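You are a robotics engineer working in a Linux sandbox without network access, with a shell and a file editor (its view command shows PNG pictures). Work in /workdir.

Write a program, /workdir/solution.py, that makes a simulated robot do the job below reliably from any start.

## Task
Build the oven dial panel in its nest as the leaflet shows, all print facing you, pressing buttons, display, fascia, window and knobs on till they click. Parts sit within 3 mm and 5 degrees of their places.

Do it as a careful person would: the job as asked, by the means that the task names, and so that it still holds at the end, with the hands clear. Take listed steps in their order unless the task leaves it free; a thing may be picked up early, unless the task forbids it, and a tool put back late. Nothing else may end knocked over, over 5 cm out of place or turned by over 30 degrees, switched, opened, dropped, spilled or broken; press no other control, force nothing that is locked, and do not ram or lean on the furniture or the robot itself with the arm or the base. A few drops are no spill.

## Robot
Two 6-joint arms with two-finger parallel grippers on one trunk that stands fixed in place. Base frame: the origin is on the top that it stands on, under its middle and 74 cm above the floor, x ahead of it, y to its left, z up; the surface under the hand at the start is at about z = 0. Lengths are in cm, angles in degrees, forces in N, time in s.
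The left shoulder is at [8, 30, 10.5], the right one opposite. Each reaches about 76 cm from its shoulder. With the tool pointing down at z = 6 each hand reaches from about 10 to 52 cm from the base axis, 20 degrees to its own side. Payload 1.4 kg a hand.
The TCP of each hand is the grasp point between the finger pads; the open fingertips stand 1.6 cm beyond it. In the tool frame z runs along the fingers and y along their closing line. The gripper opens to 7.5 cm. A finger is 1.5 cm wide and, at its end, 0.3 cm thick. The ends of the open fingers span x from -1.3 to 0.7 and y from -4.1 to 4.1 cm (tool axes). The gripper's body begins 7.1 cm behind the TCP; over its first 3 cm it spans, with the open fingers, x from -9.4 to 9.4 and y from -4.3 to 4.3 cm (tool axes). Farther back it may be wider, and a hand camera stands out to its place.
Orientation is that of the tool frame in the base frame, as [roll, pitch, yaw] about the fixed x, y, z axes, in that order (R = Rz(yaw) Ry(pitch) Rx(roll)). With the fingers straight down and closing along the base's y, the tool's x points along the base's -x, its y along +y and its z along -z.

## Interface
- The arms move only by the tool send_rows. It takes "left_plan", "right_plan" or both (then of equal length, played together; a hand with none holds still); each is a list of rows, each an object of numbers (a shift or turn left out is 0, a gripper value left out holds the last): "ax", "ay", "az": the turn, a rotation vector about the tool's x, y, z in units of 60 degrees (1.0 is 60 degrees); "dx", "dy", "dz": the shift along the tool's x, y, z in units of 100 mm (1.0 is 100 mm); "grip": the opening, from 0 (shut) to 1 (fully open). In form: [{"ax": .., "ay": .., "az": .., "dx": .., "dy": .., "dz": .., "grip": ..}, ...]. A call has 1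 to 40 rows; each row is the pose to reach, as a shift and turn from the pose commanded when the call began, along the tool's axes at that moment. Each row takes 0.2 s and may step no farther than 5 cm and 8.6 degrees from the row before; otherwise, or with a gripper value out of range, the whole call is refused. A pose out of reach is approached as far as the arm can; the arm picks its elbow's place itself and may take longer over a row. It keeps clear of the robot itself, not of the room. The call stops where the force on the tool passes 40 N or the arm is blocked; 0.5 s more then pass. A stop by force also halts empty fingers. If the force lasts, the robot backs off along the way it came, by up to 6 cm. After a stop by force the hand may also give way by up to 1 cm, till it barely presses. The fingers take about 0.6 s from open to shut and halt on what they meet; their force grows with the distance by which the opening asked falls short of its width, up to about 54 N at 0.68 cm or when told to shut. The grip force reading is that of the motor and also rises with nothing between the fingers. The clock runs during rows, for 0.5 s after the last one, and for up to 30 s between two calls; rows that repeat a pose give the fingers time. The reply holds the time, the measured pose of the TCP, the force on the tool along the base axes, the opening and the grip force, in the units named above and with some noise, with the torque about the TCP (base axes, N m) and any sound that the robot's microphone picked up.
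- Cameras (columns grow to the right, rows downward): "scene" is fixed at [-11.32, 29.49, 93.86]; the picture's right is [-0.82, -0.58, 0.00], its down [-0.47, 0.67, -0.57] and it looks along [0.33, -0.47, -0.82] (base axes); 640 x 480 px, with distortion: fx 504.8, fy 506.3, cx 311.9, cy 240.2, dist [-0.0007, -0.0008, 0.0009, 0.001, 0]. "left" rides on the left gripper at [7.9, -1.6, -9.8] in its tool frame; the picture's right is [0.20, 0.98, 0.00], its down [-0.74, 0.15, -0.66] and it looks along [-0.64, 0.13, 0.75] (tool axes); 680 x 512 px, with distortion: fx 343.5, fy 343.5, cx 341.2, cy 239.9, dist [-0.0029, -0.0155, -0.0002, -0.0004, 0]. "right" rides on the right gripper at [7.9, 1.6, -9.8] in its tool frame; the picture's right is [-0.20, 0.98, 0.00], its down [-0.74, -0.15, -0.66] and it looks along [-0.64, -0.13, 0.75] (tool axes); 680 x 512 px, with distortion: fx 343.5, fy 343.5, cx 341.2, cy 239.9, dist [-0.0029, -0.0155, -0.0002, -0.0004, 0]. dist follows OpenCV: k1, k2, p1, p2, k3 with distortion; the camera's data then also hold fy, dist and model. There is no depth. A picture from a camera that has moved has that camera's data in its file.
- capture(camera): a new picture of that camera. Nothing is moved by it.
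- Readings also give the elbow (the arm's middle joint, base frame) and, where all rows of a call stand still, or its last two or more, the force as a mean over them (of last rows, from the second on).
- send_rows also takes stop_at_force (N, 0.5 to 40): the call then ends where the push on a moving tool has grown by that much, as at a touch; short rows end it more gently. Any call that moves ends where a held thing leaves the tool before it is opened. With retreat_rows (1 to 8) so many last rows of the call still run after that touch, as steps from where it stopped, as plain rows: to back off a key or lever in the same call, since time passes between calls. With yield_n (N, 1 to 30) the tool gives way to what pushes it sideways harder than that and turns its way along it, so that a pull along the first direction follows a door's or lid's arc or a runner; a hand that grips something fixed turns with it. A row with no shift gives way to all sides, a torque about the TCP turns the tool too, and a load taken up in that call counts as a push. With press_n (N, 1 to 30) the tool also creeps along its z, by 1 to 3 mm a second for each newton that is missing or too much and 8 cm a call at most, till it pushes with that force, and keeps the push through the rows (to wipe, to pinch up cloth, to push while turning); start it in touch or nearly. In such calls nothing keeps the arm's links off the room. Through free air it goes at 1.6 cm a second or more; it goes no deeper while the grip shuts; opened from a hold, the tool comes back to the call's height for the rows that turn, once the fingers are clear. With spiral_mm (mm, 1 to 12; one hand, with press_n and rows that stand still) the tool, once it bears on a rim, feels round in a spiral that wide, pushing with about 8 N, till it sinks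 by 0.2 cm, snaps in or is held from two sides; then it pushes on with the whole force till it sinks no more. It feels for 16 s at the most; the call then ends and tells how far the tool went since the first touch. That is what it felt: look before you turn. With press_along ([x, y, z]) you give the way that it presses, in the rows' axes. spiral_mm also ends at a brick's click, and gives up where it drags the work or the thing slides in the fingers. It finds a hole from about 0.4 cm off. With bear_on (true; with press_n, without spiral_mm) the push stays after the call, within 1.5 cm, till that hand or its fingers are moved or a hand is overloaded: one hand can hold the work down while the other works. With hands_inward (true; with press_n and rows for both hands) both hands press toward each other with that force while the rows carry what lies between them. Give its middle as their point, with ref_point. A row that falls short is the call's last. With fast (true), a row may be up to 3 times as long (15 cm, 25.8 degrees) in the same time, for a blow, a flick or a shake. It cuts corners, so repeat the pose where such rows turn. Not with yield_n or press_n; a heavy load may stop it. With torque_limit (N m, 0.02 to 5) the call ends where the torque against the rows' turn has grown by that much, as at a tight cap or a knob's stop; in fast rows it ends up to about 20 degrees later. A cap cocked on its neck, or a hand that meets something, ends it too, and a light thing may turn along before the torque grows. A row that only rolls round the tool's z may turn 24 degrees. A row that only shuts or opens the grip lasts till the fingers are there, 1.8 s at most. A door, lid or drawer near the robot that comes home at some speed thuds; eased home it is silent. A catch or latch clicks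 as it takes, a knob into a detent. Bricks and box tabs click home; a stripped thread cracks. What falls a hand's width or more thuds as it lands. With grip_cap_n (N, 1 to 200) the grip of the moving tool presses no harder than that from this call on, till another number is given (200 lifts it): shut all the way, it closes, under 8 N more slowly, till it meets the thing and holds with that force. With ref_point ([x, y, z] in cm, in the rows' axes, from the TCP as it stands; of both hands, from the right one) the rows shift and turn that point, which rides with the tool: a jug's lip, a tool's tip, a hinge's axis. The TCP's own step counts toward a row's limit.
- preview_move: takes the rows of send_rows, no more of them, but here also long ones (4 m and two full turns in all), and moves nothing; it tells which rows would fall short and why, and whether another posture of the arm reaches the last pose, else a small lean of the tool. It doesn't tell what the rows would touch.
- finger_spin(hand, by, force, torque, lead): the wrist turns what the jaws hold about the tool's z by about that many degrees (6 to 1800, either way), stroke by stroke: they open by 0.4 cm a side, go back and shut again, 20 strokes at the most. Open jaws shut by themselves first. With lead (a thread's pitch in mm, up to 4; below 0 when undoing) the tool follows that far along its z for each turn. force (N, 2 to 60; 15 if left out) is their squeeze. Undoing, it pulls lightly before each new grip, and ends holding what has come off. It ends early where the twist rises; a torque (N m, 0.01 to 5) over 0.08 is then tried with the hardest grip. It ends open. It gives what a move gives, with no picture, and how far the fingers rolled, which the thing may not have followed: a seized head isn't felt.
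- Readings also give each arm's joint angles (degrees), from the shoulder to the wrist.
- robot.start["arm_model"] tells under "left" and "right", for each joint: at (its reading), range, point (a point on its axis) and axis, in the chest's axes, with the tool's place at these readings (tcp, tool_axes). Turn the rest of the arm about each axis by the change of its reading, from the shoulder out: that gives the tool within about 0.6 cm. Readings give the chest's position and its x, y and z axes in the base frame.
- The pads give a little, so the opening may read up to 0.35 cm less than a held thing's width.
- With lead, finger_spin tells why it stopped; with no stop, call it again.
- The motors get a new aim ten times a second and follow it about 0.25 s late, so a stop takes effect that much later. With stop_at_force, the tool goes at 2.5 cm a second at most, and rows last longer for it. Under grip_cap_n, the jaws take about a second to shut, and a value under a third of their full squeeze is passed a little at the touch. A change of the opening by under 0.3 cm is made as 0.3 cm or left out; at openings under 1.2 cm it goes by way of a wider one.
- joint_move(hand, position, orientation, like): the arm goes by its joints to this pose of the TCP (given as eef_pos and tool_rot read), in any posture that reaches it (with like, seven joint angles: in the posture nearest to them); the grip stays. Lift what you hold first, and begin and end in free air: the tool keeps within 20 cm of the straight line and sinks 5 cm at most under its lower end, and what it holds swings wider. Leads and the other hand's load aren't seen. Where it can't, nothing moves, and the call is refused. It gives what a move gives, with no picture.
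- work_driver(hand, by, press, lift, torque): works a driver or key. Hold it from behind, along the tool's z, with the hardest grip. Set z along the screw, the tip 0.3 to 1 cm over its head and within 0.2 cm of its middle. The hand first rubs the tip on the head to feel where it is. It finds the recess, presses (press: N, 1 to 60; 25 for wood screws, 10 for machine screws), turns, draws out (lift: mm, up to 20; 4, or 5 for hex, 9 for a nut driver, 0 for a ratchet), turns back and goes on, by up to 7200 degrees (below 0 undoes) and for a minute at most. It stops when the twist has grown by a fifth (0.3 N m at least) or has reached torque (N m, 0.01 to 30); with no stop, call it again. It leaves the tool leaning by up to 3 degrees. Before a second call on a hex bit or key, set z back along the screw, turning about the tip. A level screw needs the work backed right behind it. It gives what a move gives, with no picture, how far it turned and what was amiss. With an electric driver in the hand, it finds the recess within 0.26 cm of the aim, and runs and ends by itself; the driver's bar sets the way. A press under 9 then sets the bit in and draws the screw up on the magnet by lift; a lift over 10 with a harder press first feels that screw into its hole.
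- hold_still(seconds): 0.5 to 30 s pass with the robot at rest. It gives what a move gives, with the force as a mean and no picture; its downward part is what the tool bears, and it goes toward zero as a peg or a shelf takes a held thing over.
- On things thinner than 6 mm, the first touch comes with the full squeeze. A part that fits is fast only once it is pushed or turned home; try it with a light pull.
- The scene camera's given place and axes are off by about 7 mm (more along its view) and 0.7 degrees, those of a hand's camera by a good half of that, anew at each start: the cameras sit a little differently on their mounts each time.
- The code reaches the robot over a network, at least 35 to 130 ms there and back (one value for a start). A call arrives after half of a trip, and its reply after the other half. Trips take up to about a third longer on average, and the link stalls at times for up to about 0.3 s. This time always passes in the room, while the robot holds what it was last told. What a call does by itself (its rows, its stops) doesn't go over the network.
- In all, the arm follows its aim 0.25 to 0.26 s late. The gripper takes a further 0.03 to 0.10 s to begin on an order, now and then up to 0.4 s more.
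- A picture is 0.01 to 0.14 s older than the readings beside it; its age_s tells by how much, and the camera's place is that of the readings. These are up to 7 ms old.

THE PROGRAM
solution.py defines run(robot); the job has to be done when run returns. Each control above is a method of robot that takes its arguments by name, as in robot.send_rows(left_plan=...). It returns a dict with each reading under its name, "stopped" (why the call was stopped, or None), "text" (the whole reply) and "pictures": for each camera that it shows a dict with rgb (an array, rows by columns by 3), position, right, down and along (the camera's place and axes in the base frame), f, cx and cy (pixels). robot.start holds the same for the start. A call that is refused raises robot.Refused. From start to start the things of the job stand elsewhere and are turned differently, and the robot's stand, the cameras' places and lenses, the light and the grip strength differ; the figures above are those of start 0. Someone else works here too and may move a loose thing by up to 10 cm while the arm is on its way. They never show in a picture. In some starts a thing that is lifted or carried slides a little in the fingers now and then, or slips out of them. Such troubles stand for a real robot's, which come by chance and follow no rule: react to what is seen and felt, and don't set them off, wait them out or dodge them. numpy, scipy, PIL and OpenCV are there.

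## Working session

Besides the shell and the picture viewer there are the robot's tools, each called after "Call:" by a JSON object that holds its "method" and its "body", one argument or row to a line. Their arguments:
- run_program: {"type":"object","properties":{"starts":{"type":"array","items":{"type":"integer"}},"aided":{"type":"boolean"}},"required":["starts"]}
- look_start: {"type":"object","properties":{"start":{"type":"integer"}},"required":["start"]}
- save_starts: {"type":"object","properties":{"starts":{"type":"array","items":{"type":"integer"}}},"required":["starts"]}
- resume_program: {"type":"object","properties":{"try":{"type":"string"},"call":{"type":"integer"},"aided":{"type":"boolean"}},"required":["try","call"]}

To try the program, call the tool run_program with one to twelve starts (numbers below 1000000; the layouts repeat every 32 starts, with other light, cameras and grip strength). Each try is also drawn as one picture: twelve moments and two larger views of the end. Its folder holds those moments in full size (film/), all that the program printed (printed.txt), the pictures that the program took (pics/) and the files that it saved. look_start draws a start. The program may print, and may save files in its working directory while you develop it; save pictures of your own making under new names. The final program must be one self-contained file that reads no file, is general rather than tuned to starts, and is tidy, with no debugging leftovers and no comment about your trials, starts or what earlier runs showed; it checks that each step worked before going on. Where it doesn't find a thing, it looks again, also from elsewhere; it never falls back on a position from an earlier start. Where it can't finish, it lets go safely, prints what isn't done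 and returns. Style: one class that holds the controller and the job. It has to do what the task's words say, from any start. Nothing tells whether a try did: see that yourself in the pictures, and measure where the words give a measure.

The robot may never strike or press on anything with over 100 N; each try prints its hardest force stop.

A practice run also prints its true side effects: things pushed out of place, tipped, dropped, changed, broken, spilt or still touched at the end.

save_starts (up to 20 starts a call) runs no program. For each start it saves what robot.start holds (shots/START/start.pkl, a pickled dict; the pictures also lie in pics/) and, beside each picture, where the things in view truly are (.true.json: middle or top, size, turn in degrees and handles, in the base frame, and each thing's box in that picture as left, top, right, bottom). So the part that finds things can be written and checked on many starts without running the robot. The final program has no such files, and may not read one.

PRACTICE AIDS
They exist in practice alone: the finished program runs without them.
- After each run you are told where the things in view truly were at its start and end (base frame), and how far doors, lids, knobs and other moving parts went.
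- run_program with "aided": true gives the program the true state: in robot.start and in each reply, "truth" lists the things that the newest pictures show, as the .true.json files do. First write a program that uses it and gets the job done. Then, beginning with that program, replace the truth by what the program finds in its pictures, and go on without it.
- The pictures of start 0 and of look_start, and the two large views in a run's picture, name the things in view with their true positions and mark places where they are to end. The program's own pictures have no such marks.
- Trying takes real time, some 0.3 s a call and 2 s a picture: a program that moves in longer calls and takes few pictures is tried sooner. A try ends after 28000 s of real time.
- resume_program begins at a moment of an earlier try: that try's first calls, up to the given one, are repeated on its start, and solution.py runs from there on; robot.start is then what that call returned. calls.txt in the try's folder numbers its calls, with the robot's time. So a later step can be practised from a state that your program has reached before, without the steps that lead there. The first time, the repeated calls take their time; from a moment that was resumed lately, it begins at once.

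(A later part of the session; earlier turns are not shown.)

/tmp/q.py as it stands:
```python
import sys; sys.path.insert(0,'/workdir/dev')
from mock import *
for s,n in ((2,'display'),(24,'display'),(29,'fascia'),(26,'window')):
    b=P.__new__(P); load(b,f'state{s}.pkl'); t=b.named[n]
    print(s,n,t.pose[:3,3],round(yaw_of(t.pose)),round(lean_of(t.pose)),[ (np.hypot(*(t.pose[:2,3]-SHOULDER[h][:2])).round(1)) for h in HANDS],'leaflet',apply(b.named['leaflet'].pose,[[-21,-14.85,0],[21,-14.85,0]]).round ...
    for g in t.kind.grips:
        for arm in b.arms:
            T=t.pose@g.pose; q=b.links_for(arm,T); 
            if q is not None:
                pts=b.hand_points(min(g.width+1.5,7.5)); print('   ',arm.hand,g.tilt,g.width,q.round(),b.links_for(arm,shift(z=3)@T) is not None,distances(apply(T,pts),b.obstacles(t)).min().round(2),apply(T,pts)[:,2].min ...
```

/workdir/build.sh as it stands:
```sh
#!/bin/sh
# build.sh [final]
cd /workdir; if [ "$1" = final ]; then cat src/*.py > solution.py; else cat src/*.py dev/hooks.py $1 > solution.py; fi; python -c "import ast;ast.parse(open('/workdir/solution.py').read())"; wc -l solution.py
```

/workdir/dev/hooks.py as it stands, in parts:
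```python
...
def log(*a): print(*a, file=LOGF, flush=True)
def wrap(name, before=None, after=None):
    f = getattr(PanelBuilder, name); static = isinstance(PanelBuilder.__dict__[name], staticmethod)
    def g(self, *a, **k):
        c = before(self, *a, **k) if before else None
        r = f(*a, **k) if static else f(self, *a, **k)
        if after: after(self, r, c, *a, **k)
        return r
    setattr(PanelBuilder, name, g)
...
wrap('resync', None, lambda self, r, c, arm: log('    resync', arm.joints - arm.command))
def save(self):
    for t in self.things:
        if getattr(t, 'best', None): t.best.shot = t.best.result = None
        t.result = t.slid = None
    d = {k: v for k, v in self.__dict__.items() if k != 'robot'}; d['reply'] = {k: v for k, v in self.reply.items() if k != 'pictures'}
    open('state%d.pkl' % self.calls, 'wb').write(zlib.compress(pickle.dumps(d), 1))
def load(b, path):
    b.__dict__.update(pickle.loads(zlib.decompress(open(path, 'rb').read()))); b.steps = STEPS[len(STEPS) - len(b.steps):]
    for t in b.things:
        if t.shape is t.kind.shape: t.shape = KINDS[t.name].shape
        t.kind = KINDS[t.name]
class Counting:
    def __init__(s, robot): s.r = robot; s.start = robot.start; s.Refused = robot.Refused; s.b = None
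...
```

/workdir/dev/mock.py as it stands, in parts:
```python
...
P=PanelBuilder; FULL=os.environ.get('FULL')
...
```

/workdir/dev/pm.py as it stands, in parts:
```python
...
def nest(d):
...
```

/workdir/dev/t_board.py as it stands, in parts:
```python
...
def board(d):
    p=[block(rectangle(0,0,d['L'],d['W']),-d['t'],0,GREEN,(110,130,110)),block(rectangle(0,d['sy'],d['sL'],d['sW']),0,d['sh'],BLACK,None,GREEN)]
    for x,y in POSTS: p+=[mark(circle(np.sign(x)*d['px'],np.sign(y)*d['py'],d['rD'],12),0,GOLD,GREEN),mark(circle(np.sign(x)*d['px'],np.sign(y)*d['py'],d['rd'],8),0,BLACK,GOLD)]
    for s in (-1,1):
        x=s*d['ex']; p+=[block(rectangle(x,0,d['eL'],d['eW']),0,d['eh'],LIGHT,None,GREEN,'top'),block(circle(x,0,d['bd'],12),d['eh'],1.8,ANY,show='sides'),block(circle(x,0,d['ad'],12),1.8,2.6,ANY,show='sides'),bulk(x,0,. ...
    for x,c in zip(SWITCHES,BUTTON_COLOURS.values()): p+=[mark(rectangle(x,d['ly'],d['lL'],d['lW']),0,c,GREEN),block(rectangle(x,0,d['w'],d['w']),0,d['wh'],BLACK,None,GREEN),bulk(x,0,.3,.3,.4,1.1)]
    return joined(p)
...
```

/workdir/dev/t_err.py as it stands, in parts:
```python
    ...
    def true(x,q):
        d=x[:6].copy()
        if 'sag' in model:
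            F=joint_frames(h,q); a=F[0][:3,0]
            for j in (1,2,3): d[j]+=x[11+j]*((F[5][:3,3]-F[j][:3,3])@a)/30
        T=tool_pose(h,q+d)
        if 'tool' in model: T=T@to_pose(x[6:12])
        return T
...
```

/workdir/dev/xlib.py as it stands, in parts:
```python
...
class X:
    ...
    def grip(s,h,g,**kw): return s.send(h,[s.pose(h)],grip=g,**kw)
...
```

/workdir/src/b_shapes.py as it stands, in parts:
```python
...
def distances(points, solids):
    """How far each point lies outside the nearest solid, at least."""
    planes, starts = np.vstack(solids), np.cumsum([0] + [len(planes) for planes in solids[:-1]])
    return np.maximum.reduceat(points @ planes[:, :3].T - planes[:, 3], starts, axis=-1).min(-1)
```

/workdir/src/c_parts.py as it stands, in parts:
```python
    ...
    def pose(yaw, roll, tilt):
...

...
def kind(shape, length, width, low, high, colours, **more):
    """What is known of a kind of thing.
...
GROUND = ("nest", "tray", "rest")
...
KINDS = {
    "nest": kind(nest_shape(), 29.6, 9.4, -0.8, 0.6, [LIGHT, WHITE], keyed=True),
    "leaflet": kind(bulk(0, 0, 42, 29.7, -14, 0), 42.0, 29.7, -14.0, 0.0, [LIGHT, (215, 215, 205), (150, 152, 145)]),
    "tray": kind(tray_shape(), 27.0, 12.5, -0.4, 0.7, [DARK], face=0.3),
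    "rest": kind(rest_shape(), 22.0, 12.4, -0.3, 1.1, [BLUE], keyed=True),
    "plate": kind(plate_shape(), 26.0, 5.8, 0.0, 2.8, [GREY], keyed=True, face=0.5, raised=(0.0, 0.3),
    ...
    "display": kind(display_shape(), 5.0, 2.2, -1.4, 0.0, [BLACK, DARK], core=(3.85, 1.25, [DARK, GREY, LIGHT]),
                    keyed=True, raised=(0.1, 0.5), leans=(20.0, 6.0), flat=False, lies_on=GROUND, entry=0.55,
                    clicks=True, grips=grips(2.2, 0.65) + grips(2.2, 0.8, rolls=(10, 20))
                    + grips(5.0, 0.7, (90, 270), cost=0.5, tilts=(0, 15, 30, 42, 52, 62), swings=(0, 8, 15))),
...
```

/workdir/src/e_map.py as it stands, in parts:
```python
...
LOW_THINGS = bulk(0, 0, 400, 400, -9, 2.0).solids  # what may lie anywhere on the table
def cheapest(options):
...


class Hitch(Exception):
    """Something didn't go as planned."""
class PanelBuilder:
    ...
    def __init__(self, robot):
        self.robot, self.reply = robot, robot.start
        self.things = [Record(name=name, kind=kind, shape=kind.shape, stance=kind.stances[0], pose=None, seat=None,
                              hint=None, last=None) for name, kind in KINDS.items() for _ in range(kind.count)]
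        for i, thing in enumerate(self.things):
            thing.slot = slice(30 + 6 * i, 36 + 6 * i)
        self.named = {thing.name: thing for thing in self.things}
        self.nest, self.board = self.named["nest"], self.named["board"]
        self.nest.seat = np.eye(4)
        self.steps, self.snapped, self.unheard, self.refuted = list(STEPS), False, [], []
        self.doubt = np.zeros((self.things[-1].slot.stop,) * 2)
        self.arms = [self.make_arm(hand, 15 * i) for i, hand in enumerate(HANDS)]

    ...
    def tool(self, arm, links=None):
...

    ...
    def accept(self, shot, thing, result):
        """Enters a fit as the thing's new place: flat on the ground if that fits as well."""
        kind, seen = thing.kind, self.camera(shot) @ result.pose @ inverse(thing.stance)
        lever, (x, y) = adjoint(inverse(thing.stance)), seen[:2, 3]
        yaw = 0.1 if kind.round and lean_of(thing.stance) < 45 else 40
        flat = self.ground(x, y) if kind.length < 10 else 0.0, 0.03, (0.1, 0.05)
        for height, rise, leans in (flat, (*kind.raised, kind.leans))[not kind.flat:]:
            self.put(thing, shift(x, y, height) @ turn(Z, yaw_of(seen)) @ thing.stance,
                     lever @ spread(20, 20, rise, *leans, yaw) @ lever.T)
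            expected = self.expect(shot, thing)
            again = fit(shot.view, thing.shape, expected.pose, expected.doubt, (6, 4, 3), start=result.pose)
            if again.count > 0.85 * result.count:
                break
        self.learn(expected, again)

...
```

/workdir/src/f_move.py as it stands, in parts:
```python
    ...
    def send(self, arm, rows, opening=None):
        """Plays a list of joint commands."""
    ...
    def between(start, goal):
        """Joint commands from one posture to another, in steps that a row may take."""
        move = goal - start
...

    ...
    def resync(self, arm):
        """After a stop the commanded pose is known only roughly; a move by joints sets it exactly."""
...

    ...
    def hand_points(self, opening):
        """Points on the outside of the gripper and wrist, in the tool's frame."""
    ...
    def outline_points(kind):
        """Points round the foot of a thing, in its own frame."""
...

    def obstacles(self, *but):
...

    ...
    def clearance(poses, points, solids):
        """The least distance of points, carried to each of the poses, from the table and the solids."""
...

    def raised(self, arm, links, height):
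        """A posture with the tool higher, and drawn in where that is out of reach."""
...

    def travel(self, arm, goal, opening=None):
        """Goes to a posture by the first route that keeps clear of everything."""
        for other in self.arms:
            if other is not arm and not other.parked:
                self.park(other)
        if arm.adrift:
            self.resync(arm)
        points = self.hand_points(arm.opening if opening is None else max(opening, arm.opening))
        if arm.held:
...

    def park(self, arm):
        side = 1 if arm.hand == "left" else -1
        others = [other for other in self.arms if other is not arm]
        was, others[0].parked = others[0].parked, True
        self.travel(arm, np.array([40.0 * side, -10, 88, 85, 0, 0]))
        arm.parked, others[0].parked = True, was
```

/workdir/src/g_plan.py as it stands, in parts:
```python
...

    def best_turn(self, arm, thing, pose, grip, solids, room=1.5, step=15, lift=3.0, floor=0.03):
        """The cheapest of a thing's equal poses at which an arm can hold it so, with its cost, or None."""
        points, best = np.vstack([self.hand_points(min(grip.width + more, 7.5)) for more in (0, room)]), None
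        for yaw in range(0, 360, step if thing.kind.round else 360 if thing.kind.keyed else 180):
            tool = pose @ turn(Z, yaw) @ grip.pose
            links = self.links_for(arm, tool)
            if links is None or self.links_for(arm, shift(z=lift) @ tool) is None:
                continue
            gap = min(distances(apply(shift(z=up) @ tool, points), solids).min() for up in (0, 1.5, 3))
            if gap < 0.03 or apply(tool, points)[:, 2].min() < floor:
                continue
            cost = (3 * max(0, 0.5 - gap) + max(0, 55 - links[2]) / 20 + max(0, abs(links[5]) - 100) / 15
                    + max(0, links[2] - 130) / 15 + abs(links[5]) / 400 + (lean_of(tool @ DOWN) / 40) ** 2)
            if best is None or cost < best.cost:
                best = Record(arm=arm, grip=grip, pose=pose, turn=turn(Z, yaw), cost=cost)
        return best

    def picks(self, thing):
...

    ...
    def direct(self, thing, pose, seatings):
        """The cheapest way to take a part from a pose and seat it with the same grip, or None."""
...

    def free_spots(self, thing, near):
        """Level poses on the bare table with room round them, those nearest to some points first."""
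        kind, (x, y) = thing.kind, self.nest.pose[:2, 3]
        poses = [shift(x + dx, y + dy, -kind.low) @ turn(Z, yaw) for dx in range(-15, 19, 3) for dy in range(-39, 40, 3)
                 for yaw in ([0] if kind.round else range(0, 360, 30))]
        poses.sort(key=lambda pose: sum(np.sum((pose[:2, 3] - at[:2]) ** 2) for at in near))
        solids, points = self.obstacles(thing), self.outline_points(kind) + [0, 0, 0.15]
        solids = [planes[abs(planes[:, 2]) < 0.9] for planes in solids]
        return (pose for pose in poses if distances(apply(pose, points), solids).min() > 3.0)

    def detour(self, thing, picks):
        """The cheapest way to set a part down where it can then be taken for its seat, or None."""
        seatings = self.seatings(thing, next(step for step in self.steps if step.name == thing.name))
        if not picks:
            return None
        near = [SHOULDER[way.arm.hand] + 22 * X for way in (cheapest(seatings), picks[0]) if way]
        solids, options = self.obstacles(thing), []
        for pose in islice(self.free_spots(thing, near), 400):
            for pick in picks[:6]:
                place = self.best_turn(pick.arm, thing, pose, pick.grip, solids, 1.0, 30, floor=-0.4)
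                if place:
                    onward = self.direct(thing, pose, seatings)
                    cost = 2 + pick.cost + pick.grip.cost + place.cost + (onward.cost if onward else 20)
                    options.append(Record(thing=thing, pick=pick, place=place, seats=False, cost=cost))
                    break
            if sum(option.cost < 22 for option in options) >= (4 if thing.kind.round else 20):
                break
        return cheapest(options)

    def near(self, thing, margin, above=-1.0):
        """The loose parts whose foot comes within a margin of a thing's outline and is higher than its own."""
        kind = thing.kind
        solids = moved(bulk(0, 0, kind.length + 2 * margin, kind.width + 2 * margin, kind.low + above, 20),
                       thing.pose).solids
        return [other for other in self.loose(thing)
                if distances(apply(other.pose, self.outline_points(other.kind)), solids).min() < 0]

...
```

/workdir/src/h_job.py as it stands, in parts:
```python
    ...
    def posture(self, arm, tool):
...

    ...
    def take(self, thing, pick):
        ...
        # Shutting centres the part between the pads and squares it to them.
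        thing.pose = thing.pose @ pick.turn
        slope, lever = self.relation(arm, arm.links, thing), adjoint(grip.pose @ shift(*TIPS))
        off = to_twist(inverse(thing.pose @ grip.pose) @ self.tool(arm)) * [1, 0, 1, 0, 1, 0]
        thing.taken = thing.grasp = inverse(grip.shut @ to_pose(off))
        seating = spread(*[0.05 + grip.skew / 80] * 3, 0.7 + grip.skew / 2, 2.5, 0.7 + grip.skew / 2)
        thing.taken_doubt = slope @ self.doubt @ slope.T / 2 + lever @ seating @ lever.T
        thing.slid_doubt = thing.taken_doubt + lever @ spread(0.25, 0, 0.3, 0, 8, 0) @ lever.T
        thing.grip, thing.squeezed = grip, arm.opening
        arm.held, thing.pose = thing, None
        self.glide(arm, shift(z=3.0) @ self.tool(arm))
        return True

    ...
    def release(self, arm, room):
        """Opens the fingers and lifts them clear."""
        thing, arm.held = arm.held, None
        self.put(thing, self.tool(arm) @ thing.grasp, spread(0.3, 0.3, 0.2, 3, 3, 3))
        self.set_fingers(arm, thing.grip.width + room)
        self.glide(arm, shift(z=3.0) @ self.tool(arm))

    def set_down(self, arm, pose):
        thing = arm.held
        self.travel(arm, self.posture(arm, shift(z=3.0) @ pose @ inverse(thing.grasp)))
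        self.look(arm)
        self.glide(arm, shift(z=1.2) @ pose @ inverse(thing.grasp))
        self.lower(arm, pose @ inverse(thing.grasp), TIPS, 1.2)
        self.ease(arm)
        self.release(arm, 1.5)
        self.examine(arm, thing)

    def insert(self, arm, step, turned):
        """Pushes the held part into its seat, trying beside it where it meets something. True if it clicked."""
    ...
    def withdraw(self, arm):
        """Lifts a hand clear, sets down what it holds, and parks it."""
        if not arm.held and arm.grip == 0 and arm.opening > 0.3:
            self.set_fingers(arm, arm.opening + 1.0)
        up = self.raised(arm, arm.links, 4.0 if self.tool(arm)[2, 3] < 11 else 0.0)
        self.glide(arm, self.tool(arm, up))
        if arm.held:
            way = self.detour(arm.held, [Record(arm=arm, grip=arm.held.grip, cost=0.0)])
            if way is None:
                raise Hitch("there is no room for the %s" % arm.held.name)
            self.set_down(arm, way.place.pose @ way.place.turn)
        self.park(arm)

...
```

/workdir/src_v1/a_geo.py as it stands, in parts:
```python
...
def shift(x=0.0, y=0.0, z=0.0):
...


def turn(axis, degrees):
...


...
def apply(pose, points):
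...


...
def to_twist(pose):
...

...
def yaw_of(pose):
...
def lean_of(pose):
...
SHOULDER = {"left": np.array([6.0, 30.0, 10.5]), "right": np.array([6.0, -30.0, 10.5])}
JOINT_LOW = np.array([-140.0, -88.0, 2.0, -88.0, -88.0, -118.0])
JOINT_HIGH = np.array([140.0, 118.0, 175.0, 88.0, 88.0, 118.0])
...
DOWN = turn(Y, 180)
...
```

```bash
cd /workdir; python - <<'E'
p='/workdir/src/f_move.py'; s=open(p).read()
i=s.index("    def travel("); j=s.index("    def park(")
s=s[:i]+'''    def routes(self, arm, start, goal, clear):
        """Postures to pass on the way from one to another: direct, higher, and then by ever wider detours."""
        yield []
        for height in (3, 7):
            yield [self.raised(arm, start, height), self.raised(arm, goal, height)]
        chance = np.random.default_rng(0)
        for width in np.linspace(0.2, 1.5, 400):
            up, down = (self.raised(arm, q, chance.uniform(1, 7)) for q in (start, goal))
            shares = np.sort(chance.uniform(0, 1, (chance.integers(1, 3), 1)), 0)
            noise = width * (chance.normal(0, 1, (len(shares), 6)) * [10, 20, 20, 12, 12, 40] - [0, 20, 0, 0, 0, 0])
            noise[:, 3] -= noise[:, 1] + noise[:, 2]
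            vias = np.clip(up + shares * (down - up) + noise, np.maximum(JOINT_LOW + 3, [-180, -30, 25, -90, -90, -180]),
                           np.minimum(JOINT_HIGH - 3, 140))
            if all(map(clear, vias)):
                yield [up, *vias, down]

    def travel(self, arm, goal, opening=None):
        """Goes to a posture by the first route that keeps clear of everything."""
        for other in self.arms:
            if other is not arm and not other.parked:
                self.park(other)
        if arm.adrift:
            self.resync(arm)
        points = self.hand_points(arm.opening if opening is None else max(opening, arm.opening))
        if arm.held:
            points = np.vstack([points, apply(arm.held.grasp, self.outline_points(arm.held.kind))])
        solids, start, best = self.obstacles() + LOW_THINGS, arm.command, (-np.inf, None)
        ends = np.array([self.tool(arm, q) for q in (start, goal)])
        tight = self.clearance(ends, points, solids)
        for route in self.routes(arm, start, goal, lambda q: self.clearance(self.tool(arm, q), points, solids)[0] > 3):
            rows = [q for a, b in zip([start] + route, route + [goal]) for q in self.between(a, b) + [b]]
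            poses = np.array([self.tool(arm, q) for q in rows])
            away = np.linalg.norm(poses[:, None, :3, 3] - ends[:, :3, 3], axis=2)
            spare = (self.clearance(poses, points, solids) - np.minimum(3, (tight - 0.4 + away / 5).min(1))).min()
            best = max(best, (spare, rows), key=lambda option: option[0])
            if spare > 0:
                break
        if best[0] < -1.5:
            raise Hitch("no clear route")
        arm.parked, arm.slack = False, arm.slack / 2
        self.spare = best[0]  # DEV
        self.send(arm, best[1] + [goal], opening)

'''+s[j:]
open(p,'w').write(s)
p='/workdir/dev/hooks.py'; s=open(p).read()
s=s.replace("def save(self):","wrap('travel', None, lambda self, r, c, *a, **k: self.spare < 0 and (log('    TIGHT ROUTE %.1f' % self.spare), NOTES.append('tight %.1f' % self.spare)))\ndef save(self):")
open(p,'w').write(s)
E
./build.sh; python /tmp/q.py | head -14 | cut -c1-150; cd dev; python mock.py 24 26 7 11 29 2>&1 | grep calls
```

```text
1670 solution.py
2 display [57.07 56.23  1.2 ] 99 20 [np.float64(57.4), np.float64(100.2)] leaflet [[44.0, 50.0, 0.0], [47.0, 8.0, 0.0]] 3
    left 52 5.0 [ 31.  64.  34.  59. -21. -29.] False 0.67 0.21
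    left 52 5.0 [ 30.  58.  45.  51. -15. -22.] True 0.46 0.35
    left 52 5.0 [ 28.  54.  52.  44.  -9. -15.] True -0.18 0.32
    left 52 5.0 [27. 52. 56. 40. -2. -9.] True -0.79 0.17
    left 52 5.0 [25. 52. 58. 39.  5. -3.] True -1.36 0.03
    left 62 5.0 [ 33.  51.  62.  35. -27. -27.] True 0.64 0.15
    left 62 5.0 [ 31.  47.  69.  28. -20. -21.] True 0.31 0.29
    left 62 5.0 [ 30.  45.  74.  22. -12. -15.] True -0.24 0.26
    left 62 5.0 [27. 43. 77. 19. -4. -9.] True -0.92 0.1
    left 62 5.0 [25. 43. 79. 17.  3. -4.] True -1.75 -0.03
24 display [60.23 23.85  0.96] 174 21 [np.float64(54.6), np.float64(76.4)] leaflet [[43.0, 17.0, 0.0], [40.0, -25.0, 0.0]] 1
    left 30 2.2 [  0.  47.  67.  36. -21.   5.] True 5.16 -0.42
    left 42 2.2 [  0.  37.  89.  11. -19.  10.] True 3.62 -0.45
24 calls 447 t 8 [] relays ['display', 'fascia'] max cost 0.9
26 calls 448 t 9 [] relays ['display', 'plate', 'fascia'] max cost 1.0
7 calls 503 t 8 [] relays ['display', 'board', 'yellow', 'fascia', 'knob'] max cost 1.7
11 calls 458 t 6 [] relays ['board', 'display', 'fascia'] max cost 0.9
29 calls 433 t 7 [] relays ['board', 'fascia'] max cost 1.1
```

```bash
cd /workdir; python - <<'E'
import json,glob,numpy as np
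for s in range(32):
    for f in glob.glob(f'shots/{s}/pics/*scene.true.json'):
        d=json.load(open(f)); d=d if isinstance(d,list) else d.get('things',d)
        print(s,[(t['name'][-3:],t['centre'][2],t['tilt'],t['foot_top_z']) for t in d if t['name'] in('digit display','dial board','display window')],end='; ')
E
cat > /tmp/q4.py <<'E'
import sys; sys.path.insert(0,'/workdir/dev')
from mock import *
print()
for s in (2,7,11,14,16,24,26,29):
    b=P.__new__(P); load(b,f'state{s}.pkl'); t=b.named['display']; print(s,to_twist(turn(Z,-yaw_of(t.pose))@t.pose)[2:], to_twist(turn(Z,-yaw_of(b.board.pose))@b.board.pose)[2:])
E
python /tmp/q4.py
```

```text
0 [('ard', 3.1, 0, [1.4, 4.7]), ('lay', 0.6, 20, [-0.5, 1.6])]; 1 [('ard', 3.1, 0, [1.4, 4.7]), ('dow', 1.4, 0, [1.0, 1.9])]; 2 [('ard', 1.9, 5, [0.0, 3.7]), ('dow', 1.4, 0, [1.0, 1.9])]; 3 [('ard', 3.1, 0, [1.5, 4.8]), ('lay', 0.6, 20, [-0.5, 1.6]), ('dow', 1.4, 0, [1.0, 1.9])]; 4 [('ard', 3.1, 0, [1.4, 4.7]), ('lay', 0.8, 24, [-0.5, 2.2]), ('dow', 1.4, 0, [1.0, 1.9])]; 5 [('ard', 1.9, 6, [0.0, 3.8]), ('lay', 0.6, 20, [-0.5, 1.6])]; 6 [('ard', 2.7, 5, [0.0, 5.3]), ('lay', 0.6, 20, [-0.5, 1.6])]; 7 [('ard', 2.3, 4, [0.0, 4.7]), ('lay', 0.8, 4, [-0.1, 1.7])]; 8 [('ard', 2.9, 8, [0.5, 5.3]), ('lay', 0.9, 20, [-0.1, 2.0])]; 9 [('ard', 1.7, 0, [0.0, 3.3]), ('lay', 0.8, 17, [-0.5, 2.2])]; 10 [('ard', 3.1, 0, [1.4, 4.7]), ('dow', 1.4, 0, [1.0, 1.9])]; 11 [('ard', 3.1, 0, [1.5, 4.8]), ('lay', 0.8, 35, [-0.4, 2.0])]; 12 [('ard', 3.0, 14, [0.8, 5.1]), ('dow', 1.4, 0, [1.0, 1.9])]; 13 [('ard', 3.1, 0, [1.4, 4.7]), ('lay', 0.6, 20, [-0.5, 1.6])]; 14 [('ard', 1.9, 5, [0.0, 3.7]), ('lay', 0.6, 20, [-0.5, 1.6])]; 15 [('ard', 3.1, 0, [1.4, 4.7]), ('lay', 0.6, 20, [-0.5, 1.6])]; 16 [('ard', 1.7, 0, [0.0, 3.3]), ('lay', 1.3, 9, [0.2, 2.4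])]; 17 [('ard', 3.1, 0, [1.4, 4.7]), ('lay', 0.6, 20, [-0.5, 1.6])]; 18 [('ard', 2.6, 15, [0.4, 4.8]), ('lay', 0.6, 20, [-0.5, 1.6])]; 19 [('ard', 3.1, 0, [1.4, 4.7]), ('lay', 0.6, 20, [-0.5, 1.6])]; 20 [('ard', 3.1, 0, [1.4, 4.7]), ('lay', 0.6, 20, [-0.5, 1.6])]; 21 [('ard', 3.1, 0, [1.4, 4.7]), ('lay', 0.6, 20, [-0.5, 1.6])]; 22 [('ard', 2.9, 7, [0.2, 5.6]), ('lay', 0.9, 20, [-0.1, 2.0])]; 23 [('ard', 2.8, 9, [0.0, 5.5]), ('lay', 0.6, 20, [-0.5, 1.6])]; 24 [('ard', 3.1, 0, [1.4, 4.7]), ('lay', 0.6, 20, [-0.5, 1.6])]; 25 [('ard', 3.1, 0, [1.4, 4.7]), ('lay', 0.6, 20, [-0.5, 1.6])]; 26 [('ard', 2.5, 14, [0.0, 5.0]), ('lay', 1.6, 6, [0.7, 2.4])]; 27 [('ard', 2.5, 0, [0.8, 4.1]), ('lay', 0.8, 24, [-0.5, 2.2])]; 28 [('ard', 1.9, 3, [0.0, 3.8]), ('lay', 0.6, 25, [-0.5, 1.7])]; 29 [('ard', 2.3, 4, [0.0, 4.6]), ('lay', 1.3, 7, [0.3, 2.3])]; 30 [('ard', 3.1, 0, [1.4, 4.7]), ('lay', 0.6, 19, [-0.5, 1.8])]; 31 [('ard', 3.1, 0, [1.4, 4.7]), ('lay', 0.8, 19, [-0.5, 2.2])]; 
2 [ 1.2  20.17 -1.6   0.28] [ 0.43  4.94 -0.19  0.01]
7 [ 1.24  0.3   3.54 -0.01] [ 0.81 -1.82  1.84  0.03]
11 [ 1.29 34.89  2.01 -0.63] [ 1.53 -0.3  -0.66 -0.  ]
14 [ 1.39 23.32 -0.72  0.15] [ 0.45 -5.76  0.21  0.01]
16 [ 1.62  6.6  -6.42  0.37] [ 0.3  -1.34  0.05  0.  ]
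24 [ 0.96 20.59 -1.04  0.19] [ 1.35 -0.61  0.31  0.  ]
26 [  2.01 -11.89   1.24   0.13] [  0.99 -14.29  -0.58  -0.07]
29 [ 1.73  0.06 -3.38  0.  ] [ 1.08 -2.59  1.64  0.04]
```

```bash
cd /workdir; python - <<'E'
p='/workdir/src/c_parts.py'; s=open(p).read()
s=s.replace("leans=(20.0, 6.0), flat=False, lies_on=GROUND, entry=0.55,\n                    clicks=True, ","leans=(20.0, 6.0), lies_on=GROUND, entry=0.55, clicks=True,\n                    stances=[shift(z=1.26) @ turn(X, 20)], ")
open(p,'w').write(s)
p='/workdir/src/e_map.py'; s=open(p).read()
s=s.replace("0.03, (0.1, 0.05)\n","0.03, np.divide(kind.leans, 15)\n")
open(p,'w').write(s)
p='/workdir/src/g_plan.py'; s=open(p).read()
i=s.index("    def free_spots("); j=s.index("    def near(")
s=s[:i]+'''    def free_spots(self, thing, near):
        """Places on the bare table with room round them, those nearest to some points first."""
        kind, (x, y) = thing.kind, self.nest.pose[:2, 3]
        poses = [shift(x + dx, y + dy) @ turn(Z, yaw) for dx in range(-15, 19, 3) for dy in range(-39, 40, 3)
                 for yaw in ([0] if kind.round else range(0, 360, 30))]
        poses.sort(key=lambda pose: sum(np.sum((pose[:2, 3] - at[:2]) ** 2) for at in near))
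        solids, points = self.obstacles(thing), self.outline_points(kind) * [1, 1, 0] + [0, 0, 0.15]
        solids = [planes[abs(planes[:, 2]) < 0.9] for planes in solids]
        return (pose for pose in poses if distances(apply(pose, points), solids).min() > 3.0)

    def detour(self, thing, picks):
        """The cheapest way to set a part down where it can then be taken for its seat, or None."""
        if not picks:
            return None
        seatings = self.seatings(thing, next(step for step in self.steps if step.name == thing.name))
        near = [SHOULDER[way.arm.hand] + 22 * X for way in (cheapest(seatings), picks[0]) if way]
        solids, options, resting = self.obstacles(thing), [], thing.kind.stances[0]
        for ground in islice(self.free_spots(thing, near), 400):
            for pick, stance in product(picks[:6], (resting, shift(z=-thing.kind.low))):
                place = self.best_turn(pick.arm, thing, ground @ stance, pick.grip, solids, 1.0, 30, floor=-0.3)
                if place:
                    onward = self.direct(thing, ground @ resting, seatings)
                    cost = 2 + pick.cost + pick.grip.cost + place.cost + (onward.cost if onward else 50)
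                    options.append(Record(thing=thing, pick=pick, place=place, seats=False, cost=cost))
                    break
            if sum(option.cost < 50 for option in options) >= (4 if thing.kind.round else 20):
                break
        return cheapest(options)

'''+s[j:]
open(p,'w').write(s)
p='/workdir/src/h_job.py'; s=open(p).read()
s=s.replace("thing.grip, thing.squeezed = grip, arm.opening","thing.pick, thing.squeezed = pick, arm.opening").replace("thing.grip.width","thing.pick.grip.width")
s=s.replace("[Record(arm=arm, grip=arm.held.grip, cost=0.0)]","[arm.held.pick]")
open(p,'w').write(s)
E
./build.sh; rm /tmp/mock/state*.pkl; cd dev; (python mock.py 2 7 11 14 > /tmp/m1.txt 2>&1 &) ; python mock.py 16 24 26 29 | grep calls; sleep 30; grep calls /tmp/m1.txt; grep -h "take display" /tmp/mock/log{2,24}.txt
```

```text
1670 solution.py
16 calls 423 t 5 [] relays ['fascia'] max cost 1.8
24 calls 448 t 7 [] relays ['display', 'fascia'] max cost 0.9
26 calls 471 t 10 [] relays ['display', 'plate', 'plate', 'fascia'] max cost 1.1
29 calls 432 t 8 [] relays ['board', 'fascia'] max cost 1.1
2 calls 494 t 15 [] relays ['plate', 'board', 'display', 'display', 'display', 'display', 'display', 'display', 'display', 'display', 'display', 'display'] max cost 1.4
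7 calls 517 t 10 [] relays ['board', 'display', 'yellow', 'display', 'display', 'display', 'display', 'display', 'display', 'display', 'display', 'display', 'display'] max cost 1.7
11 calls 459 t 7 [] relays ['board', 'display', 'fascia'] max cost 1.1
14 calls 387 t 5 ["H:the knob wasn't found", "H:the knob wasn't found"] relays ['board', 'window'] max cost 0.7
  take display [57.08 56.19  1.26] left tilt 52 w 5.0 cost 1.4 q [ 30.  60.  41.  53. -18. -24.] call 320
  take display [37.58 18.53  1.16] left tilt 15 w 5.0 cost 0.1 q [-17.  32.  88.  66.  -1.  19.] call 339
  take display [37.58 27.52  1.16] left tilt 15 w 5.0 cost 0.0 q [-4. 29. 93. 64.  0.  6.] call 356
  take display [37.58 27.53  1.16] left tilt 15 w 5.0 cost 0.0 q [-4. 29. 93. 64.  0.  6.] call 373
  take display [37.58 27.53  1.16] left tilt 15 w 5.0 cost 0.0 q [-4. 29. 93. 64.  0.  6.] call 390
  take display [37.58 27.53  1.16] left tilt 15 w 5.0 cost 0.0 q [-4. 29. 93. 64.  0.  6.] call 407
  take display [37.58 27.53  1.16] left tilt 15 w 5.0 cost 0.0 q [-4. 29. 93. 64.  0.  6.] call 424
  take display [37.58 27.53  1.16] left tilt 15 w 5.0 cost 0.0 q [-4. 29. 93. 64.  0.  6.] call 441
  take display [37.58 27.53  1.16] left tilt 15 w 5.0 cost 0.0 q [-4. 29. 93. 64.  0.  6.] call 458
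  take display [37.58 27.53  1.16] left tilt 15 w 5.0 cost 0.0 q [-4. 29. 93. 64.  0.  6.] call 475
  take display [60.24 23.92  1.26] left tilt 30 w 2.2 cost 0.6 q [ -3.  44.  69.  35. -10.   3.] call 290
  take display [16.52 -2.39  1.16] right tilt 0 w 5.0 cost 0.5 q [ 65.   9. 119.  52.  19.  83.] call 309
```

```bash
cd /workdir; python - <<'E'
p='/workdir/src/g_plan.py'; s=open(p).read()
s=s.replace("cost = 2 + pick.cost + pick.grip.cost + place.cost + (onward.cost if onward else 50)","cost = 2 + 4 * thing.moves + pick.cost + pick.grip.cost + place.cost + (onward.cost if onward else 99)")
s=s.replace("option.cost < 50","option.cost < 99")
open(p,'w').write(s)
p='/workdir/src/e_map.py'; s=open(p).read()
s=s.replace("hint=None, last=None)","hint=None, last=None, moves=0)")
open(p,'w').write(s)
p='/workdir/src/h_job.py'; s=open(p).read()
s=s.replace('''        thing = arm.held
        self.travel(arm, self.posture(arm, shift(z=3.0) @ pose''','''        thing = arm.held
        thing.moves += 1
        self.travel(arm, self.posture(arm, shift(z=3.0) @ pose''')
open(p,'w').write(s)
p='/workdir/dev/hooks.py'; s=open(p).read()
s=s.replace("        t.kind = KINDS[t.name]\n","        t.kind = KINDS[t.name]; t.moves = getattr(t, 'moves', 0)\n")
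open(p,'w').write(s)
E
./build.sh; cd dev; python mock.py 2 7 26| grep calls; grep -h -B1 -A1 "set down" /tmp/mock/log26.txt | grep -v TEXT; grep -h "take plate" /tmp/mock/log26.txt
```

```text
1671 solution.py
2 calls 494 t 15 [] relays ['plate', 'board', 'display', 'display', 'display', 'display', 'display', 'display', 'display', 'display', 'display', 'display'] max cost 1.4
7 calls 517 t 9 [] relays ['board', 'display', 'yellow', 'display', 'display', 'display', 'display', 'display', 'display', 'display', 'display', 'display', 'display'] max cost 1.7
26 calls 471 t 9 [] relays ['display', 'plate', 'plate', 'fascia'] max cost 1.1
    taken: w 4.90 off [ 0.    0.01 -0.    0.04 -0.    0.  ]
  set down at [16.56 -0.55  1.26] -30
--
    taken: w 5.70 off [ 0. -0. -0. -0. -0. -0.]
  set down at [16.56 17.45  0.  ] -120
--
    taken: w 5.70 off [-0.  0. -0.  0.  0.  0.]
  set down at [16.56 17.45  0.  ] -120
--
    taken: w 5.70 off [ 0.   -0.   -0.01 -0.   -0.01  0.  ]
  set down at [19.56  5.45  3.3 ] -120
  take plate [17.36 18.59  0.35] left tilt 15 w 5.8 cost 1.1 q [-67.  -2. 136.  54.  11. -12.] call 17
  take plate [16.56 17.45 -0.1 ] left tilt 0 w 5.8 cost 1.1 q [-63. -17. 144.  50.  -2. -51.] call 37
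  take plate [16.56 17.45 -0.1 ] right tilt 15 w 5.8 cost 0.2 q [ 76.  48.  60.  60.  -4. -13.] call 55
```

```bash
cd /workdir; python - <<'E'
p='/workdir/src/g_plan.py'; s=open(p).read()
s=s.replace("lift=3.0, floor=0.03):","lift=3.0):").replace(", 30, floor=-0.3)",", 30)")
s=s.replace('''            gap = min(distances(apply(shift(z=up) @ tool, points), solids).min() for up in (0, 1.5, 3))
            if gap < 0.03 or apply(tool, points)[:, 2].min() < floor:
                continue
            cost = (3 * max(0, 0.5 - gap) + max(0, 55 - links[2]) / 20 + max(0, abs(links[5]) - 100) / 15
                    + max(0, links[2] - 130) / 15 + abs(links[5]) / 400 + (lean_of(tool @ DOWN) / 40) ** 2)
''','''            gap = min(distances(apply(shift(z=up) @ tool, points), solids).min() for up in (0, 1.5, 3))
            lowest = apply(tool, points)[:, 2].min()
            if gap < 0.03 or lowest < -0.25:
                continue
            cost = (3 * max(0, 0.5 - gap) + 4 * max(0, 0.1 - lowest) + max(0, 55 - links[2]) / 20
                    + max(0, links[2] - 130) / 15 + max(0, abs(links[5]) - 100) / 15 + abs(links[5]) / 400
                    + (lean_of(tool @ DOWN) / 40) ** 2)
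''')
open(p,'w').write(s)
E
./build.sh; cd dev; python mock.py 2 7 26 24| grep calls;  grep -h "take plate\|take display" /tmp/mock/log{26,2}.txt
```

```text
1673 solution.py
2 calls 477 t 9 [] relays ['plate', 'board', 'display', 'fascia'] max cost 1.4
7 calls 503 t 7 [] relays ['display', 'board', 'yellow', 'fascia', 'knob'] max cost 1.7
26 calls 450 t 9 ['tight -0.1'] relays ['display', 'plate', 'fascia'] max cost 1.3
24 calls 447 t 9 ['tight -0.5', 'tight -0.0'] relays ['display', 'fascia'] max cost 1.7
  take display [31.15 -2.22  2.06] left tilt 0 w 5.0 cost 0.3 q [-52.  21. 101.  35.  -1.  11.] call 0
  take plate [17.36 18.59  0.35] left tilt 15 w 5.8 cost 1.3 q [-66.  -2. 136.  55.  12. -12.] call 17
  take plate [16.56 17.45 -0.1 ] right tilt 15 w 5.8 cost 0.5 q [ 76.  48.  60.  60.  -4. -13.] call 36
  take display [19.56 -3.55  1.3 ] right tilt 0 w 2.2 cost 0.1 q [ 64.  20. 106.  58.  -0.  28.] call 314
  take plate [16.42 50.67  0.  ] left tilt 0 w 5.8 cost 0.2 q [ 72.   1. 129.  51.   0.  67.] call 0
  take plate [16.57 54.53 -0.1 ] left tilt 0 w 5.8 cost 0.1 q [ 69.  14. 115.  53.   0.  23.] call 18
  take display [57.08 56.19  1.26] left tilt 52 w 5.0 cost 1.4 q [ 30.  60.  41.  53. -18. -24.] call 320
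  take display [19.58 42.52  1.16] left tilt 0 w 2.2 cost 1.1 q [ 32.   5. 127.  59.  18.  32.] call 339
```

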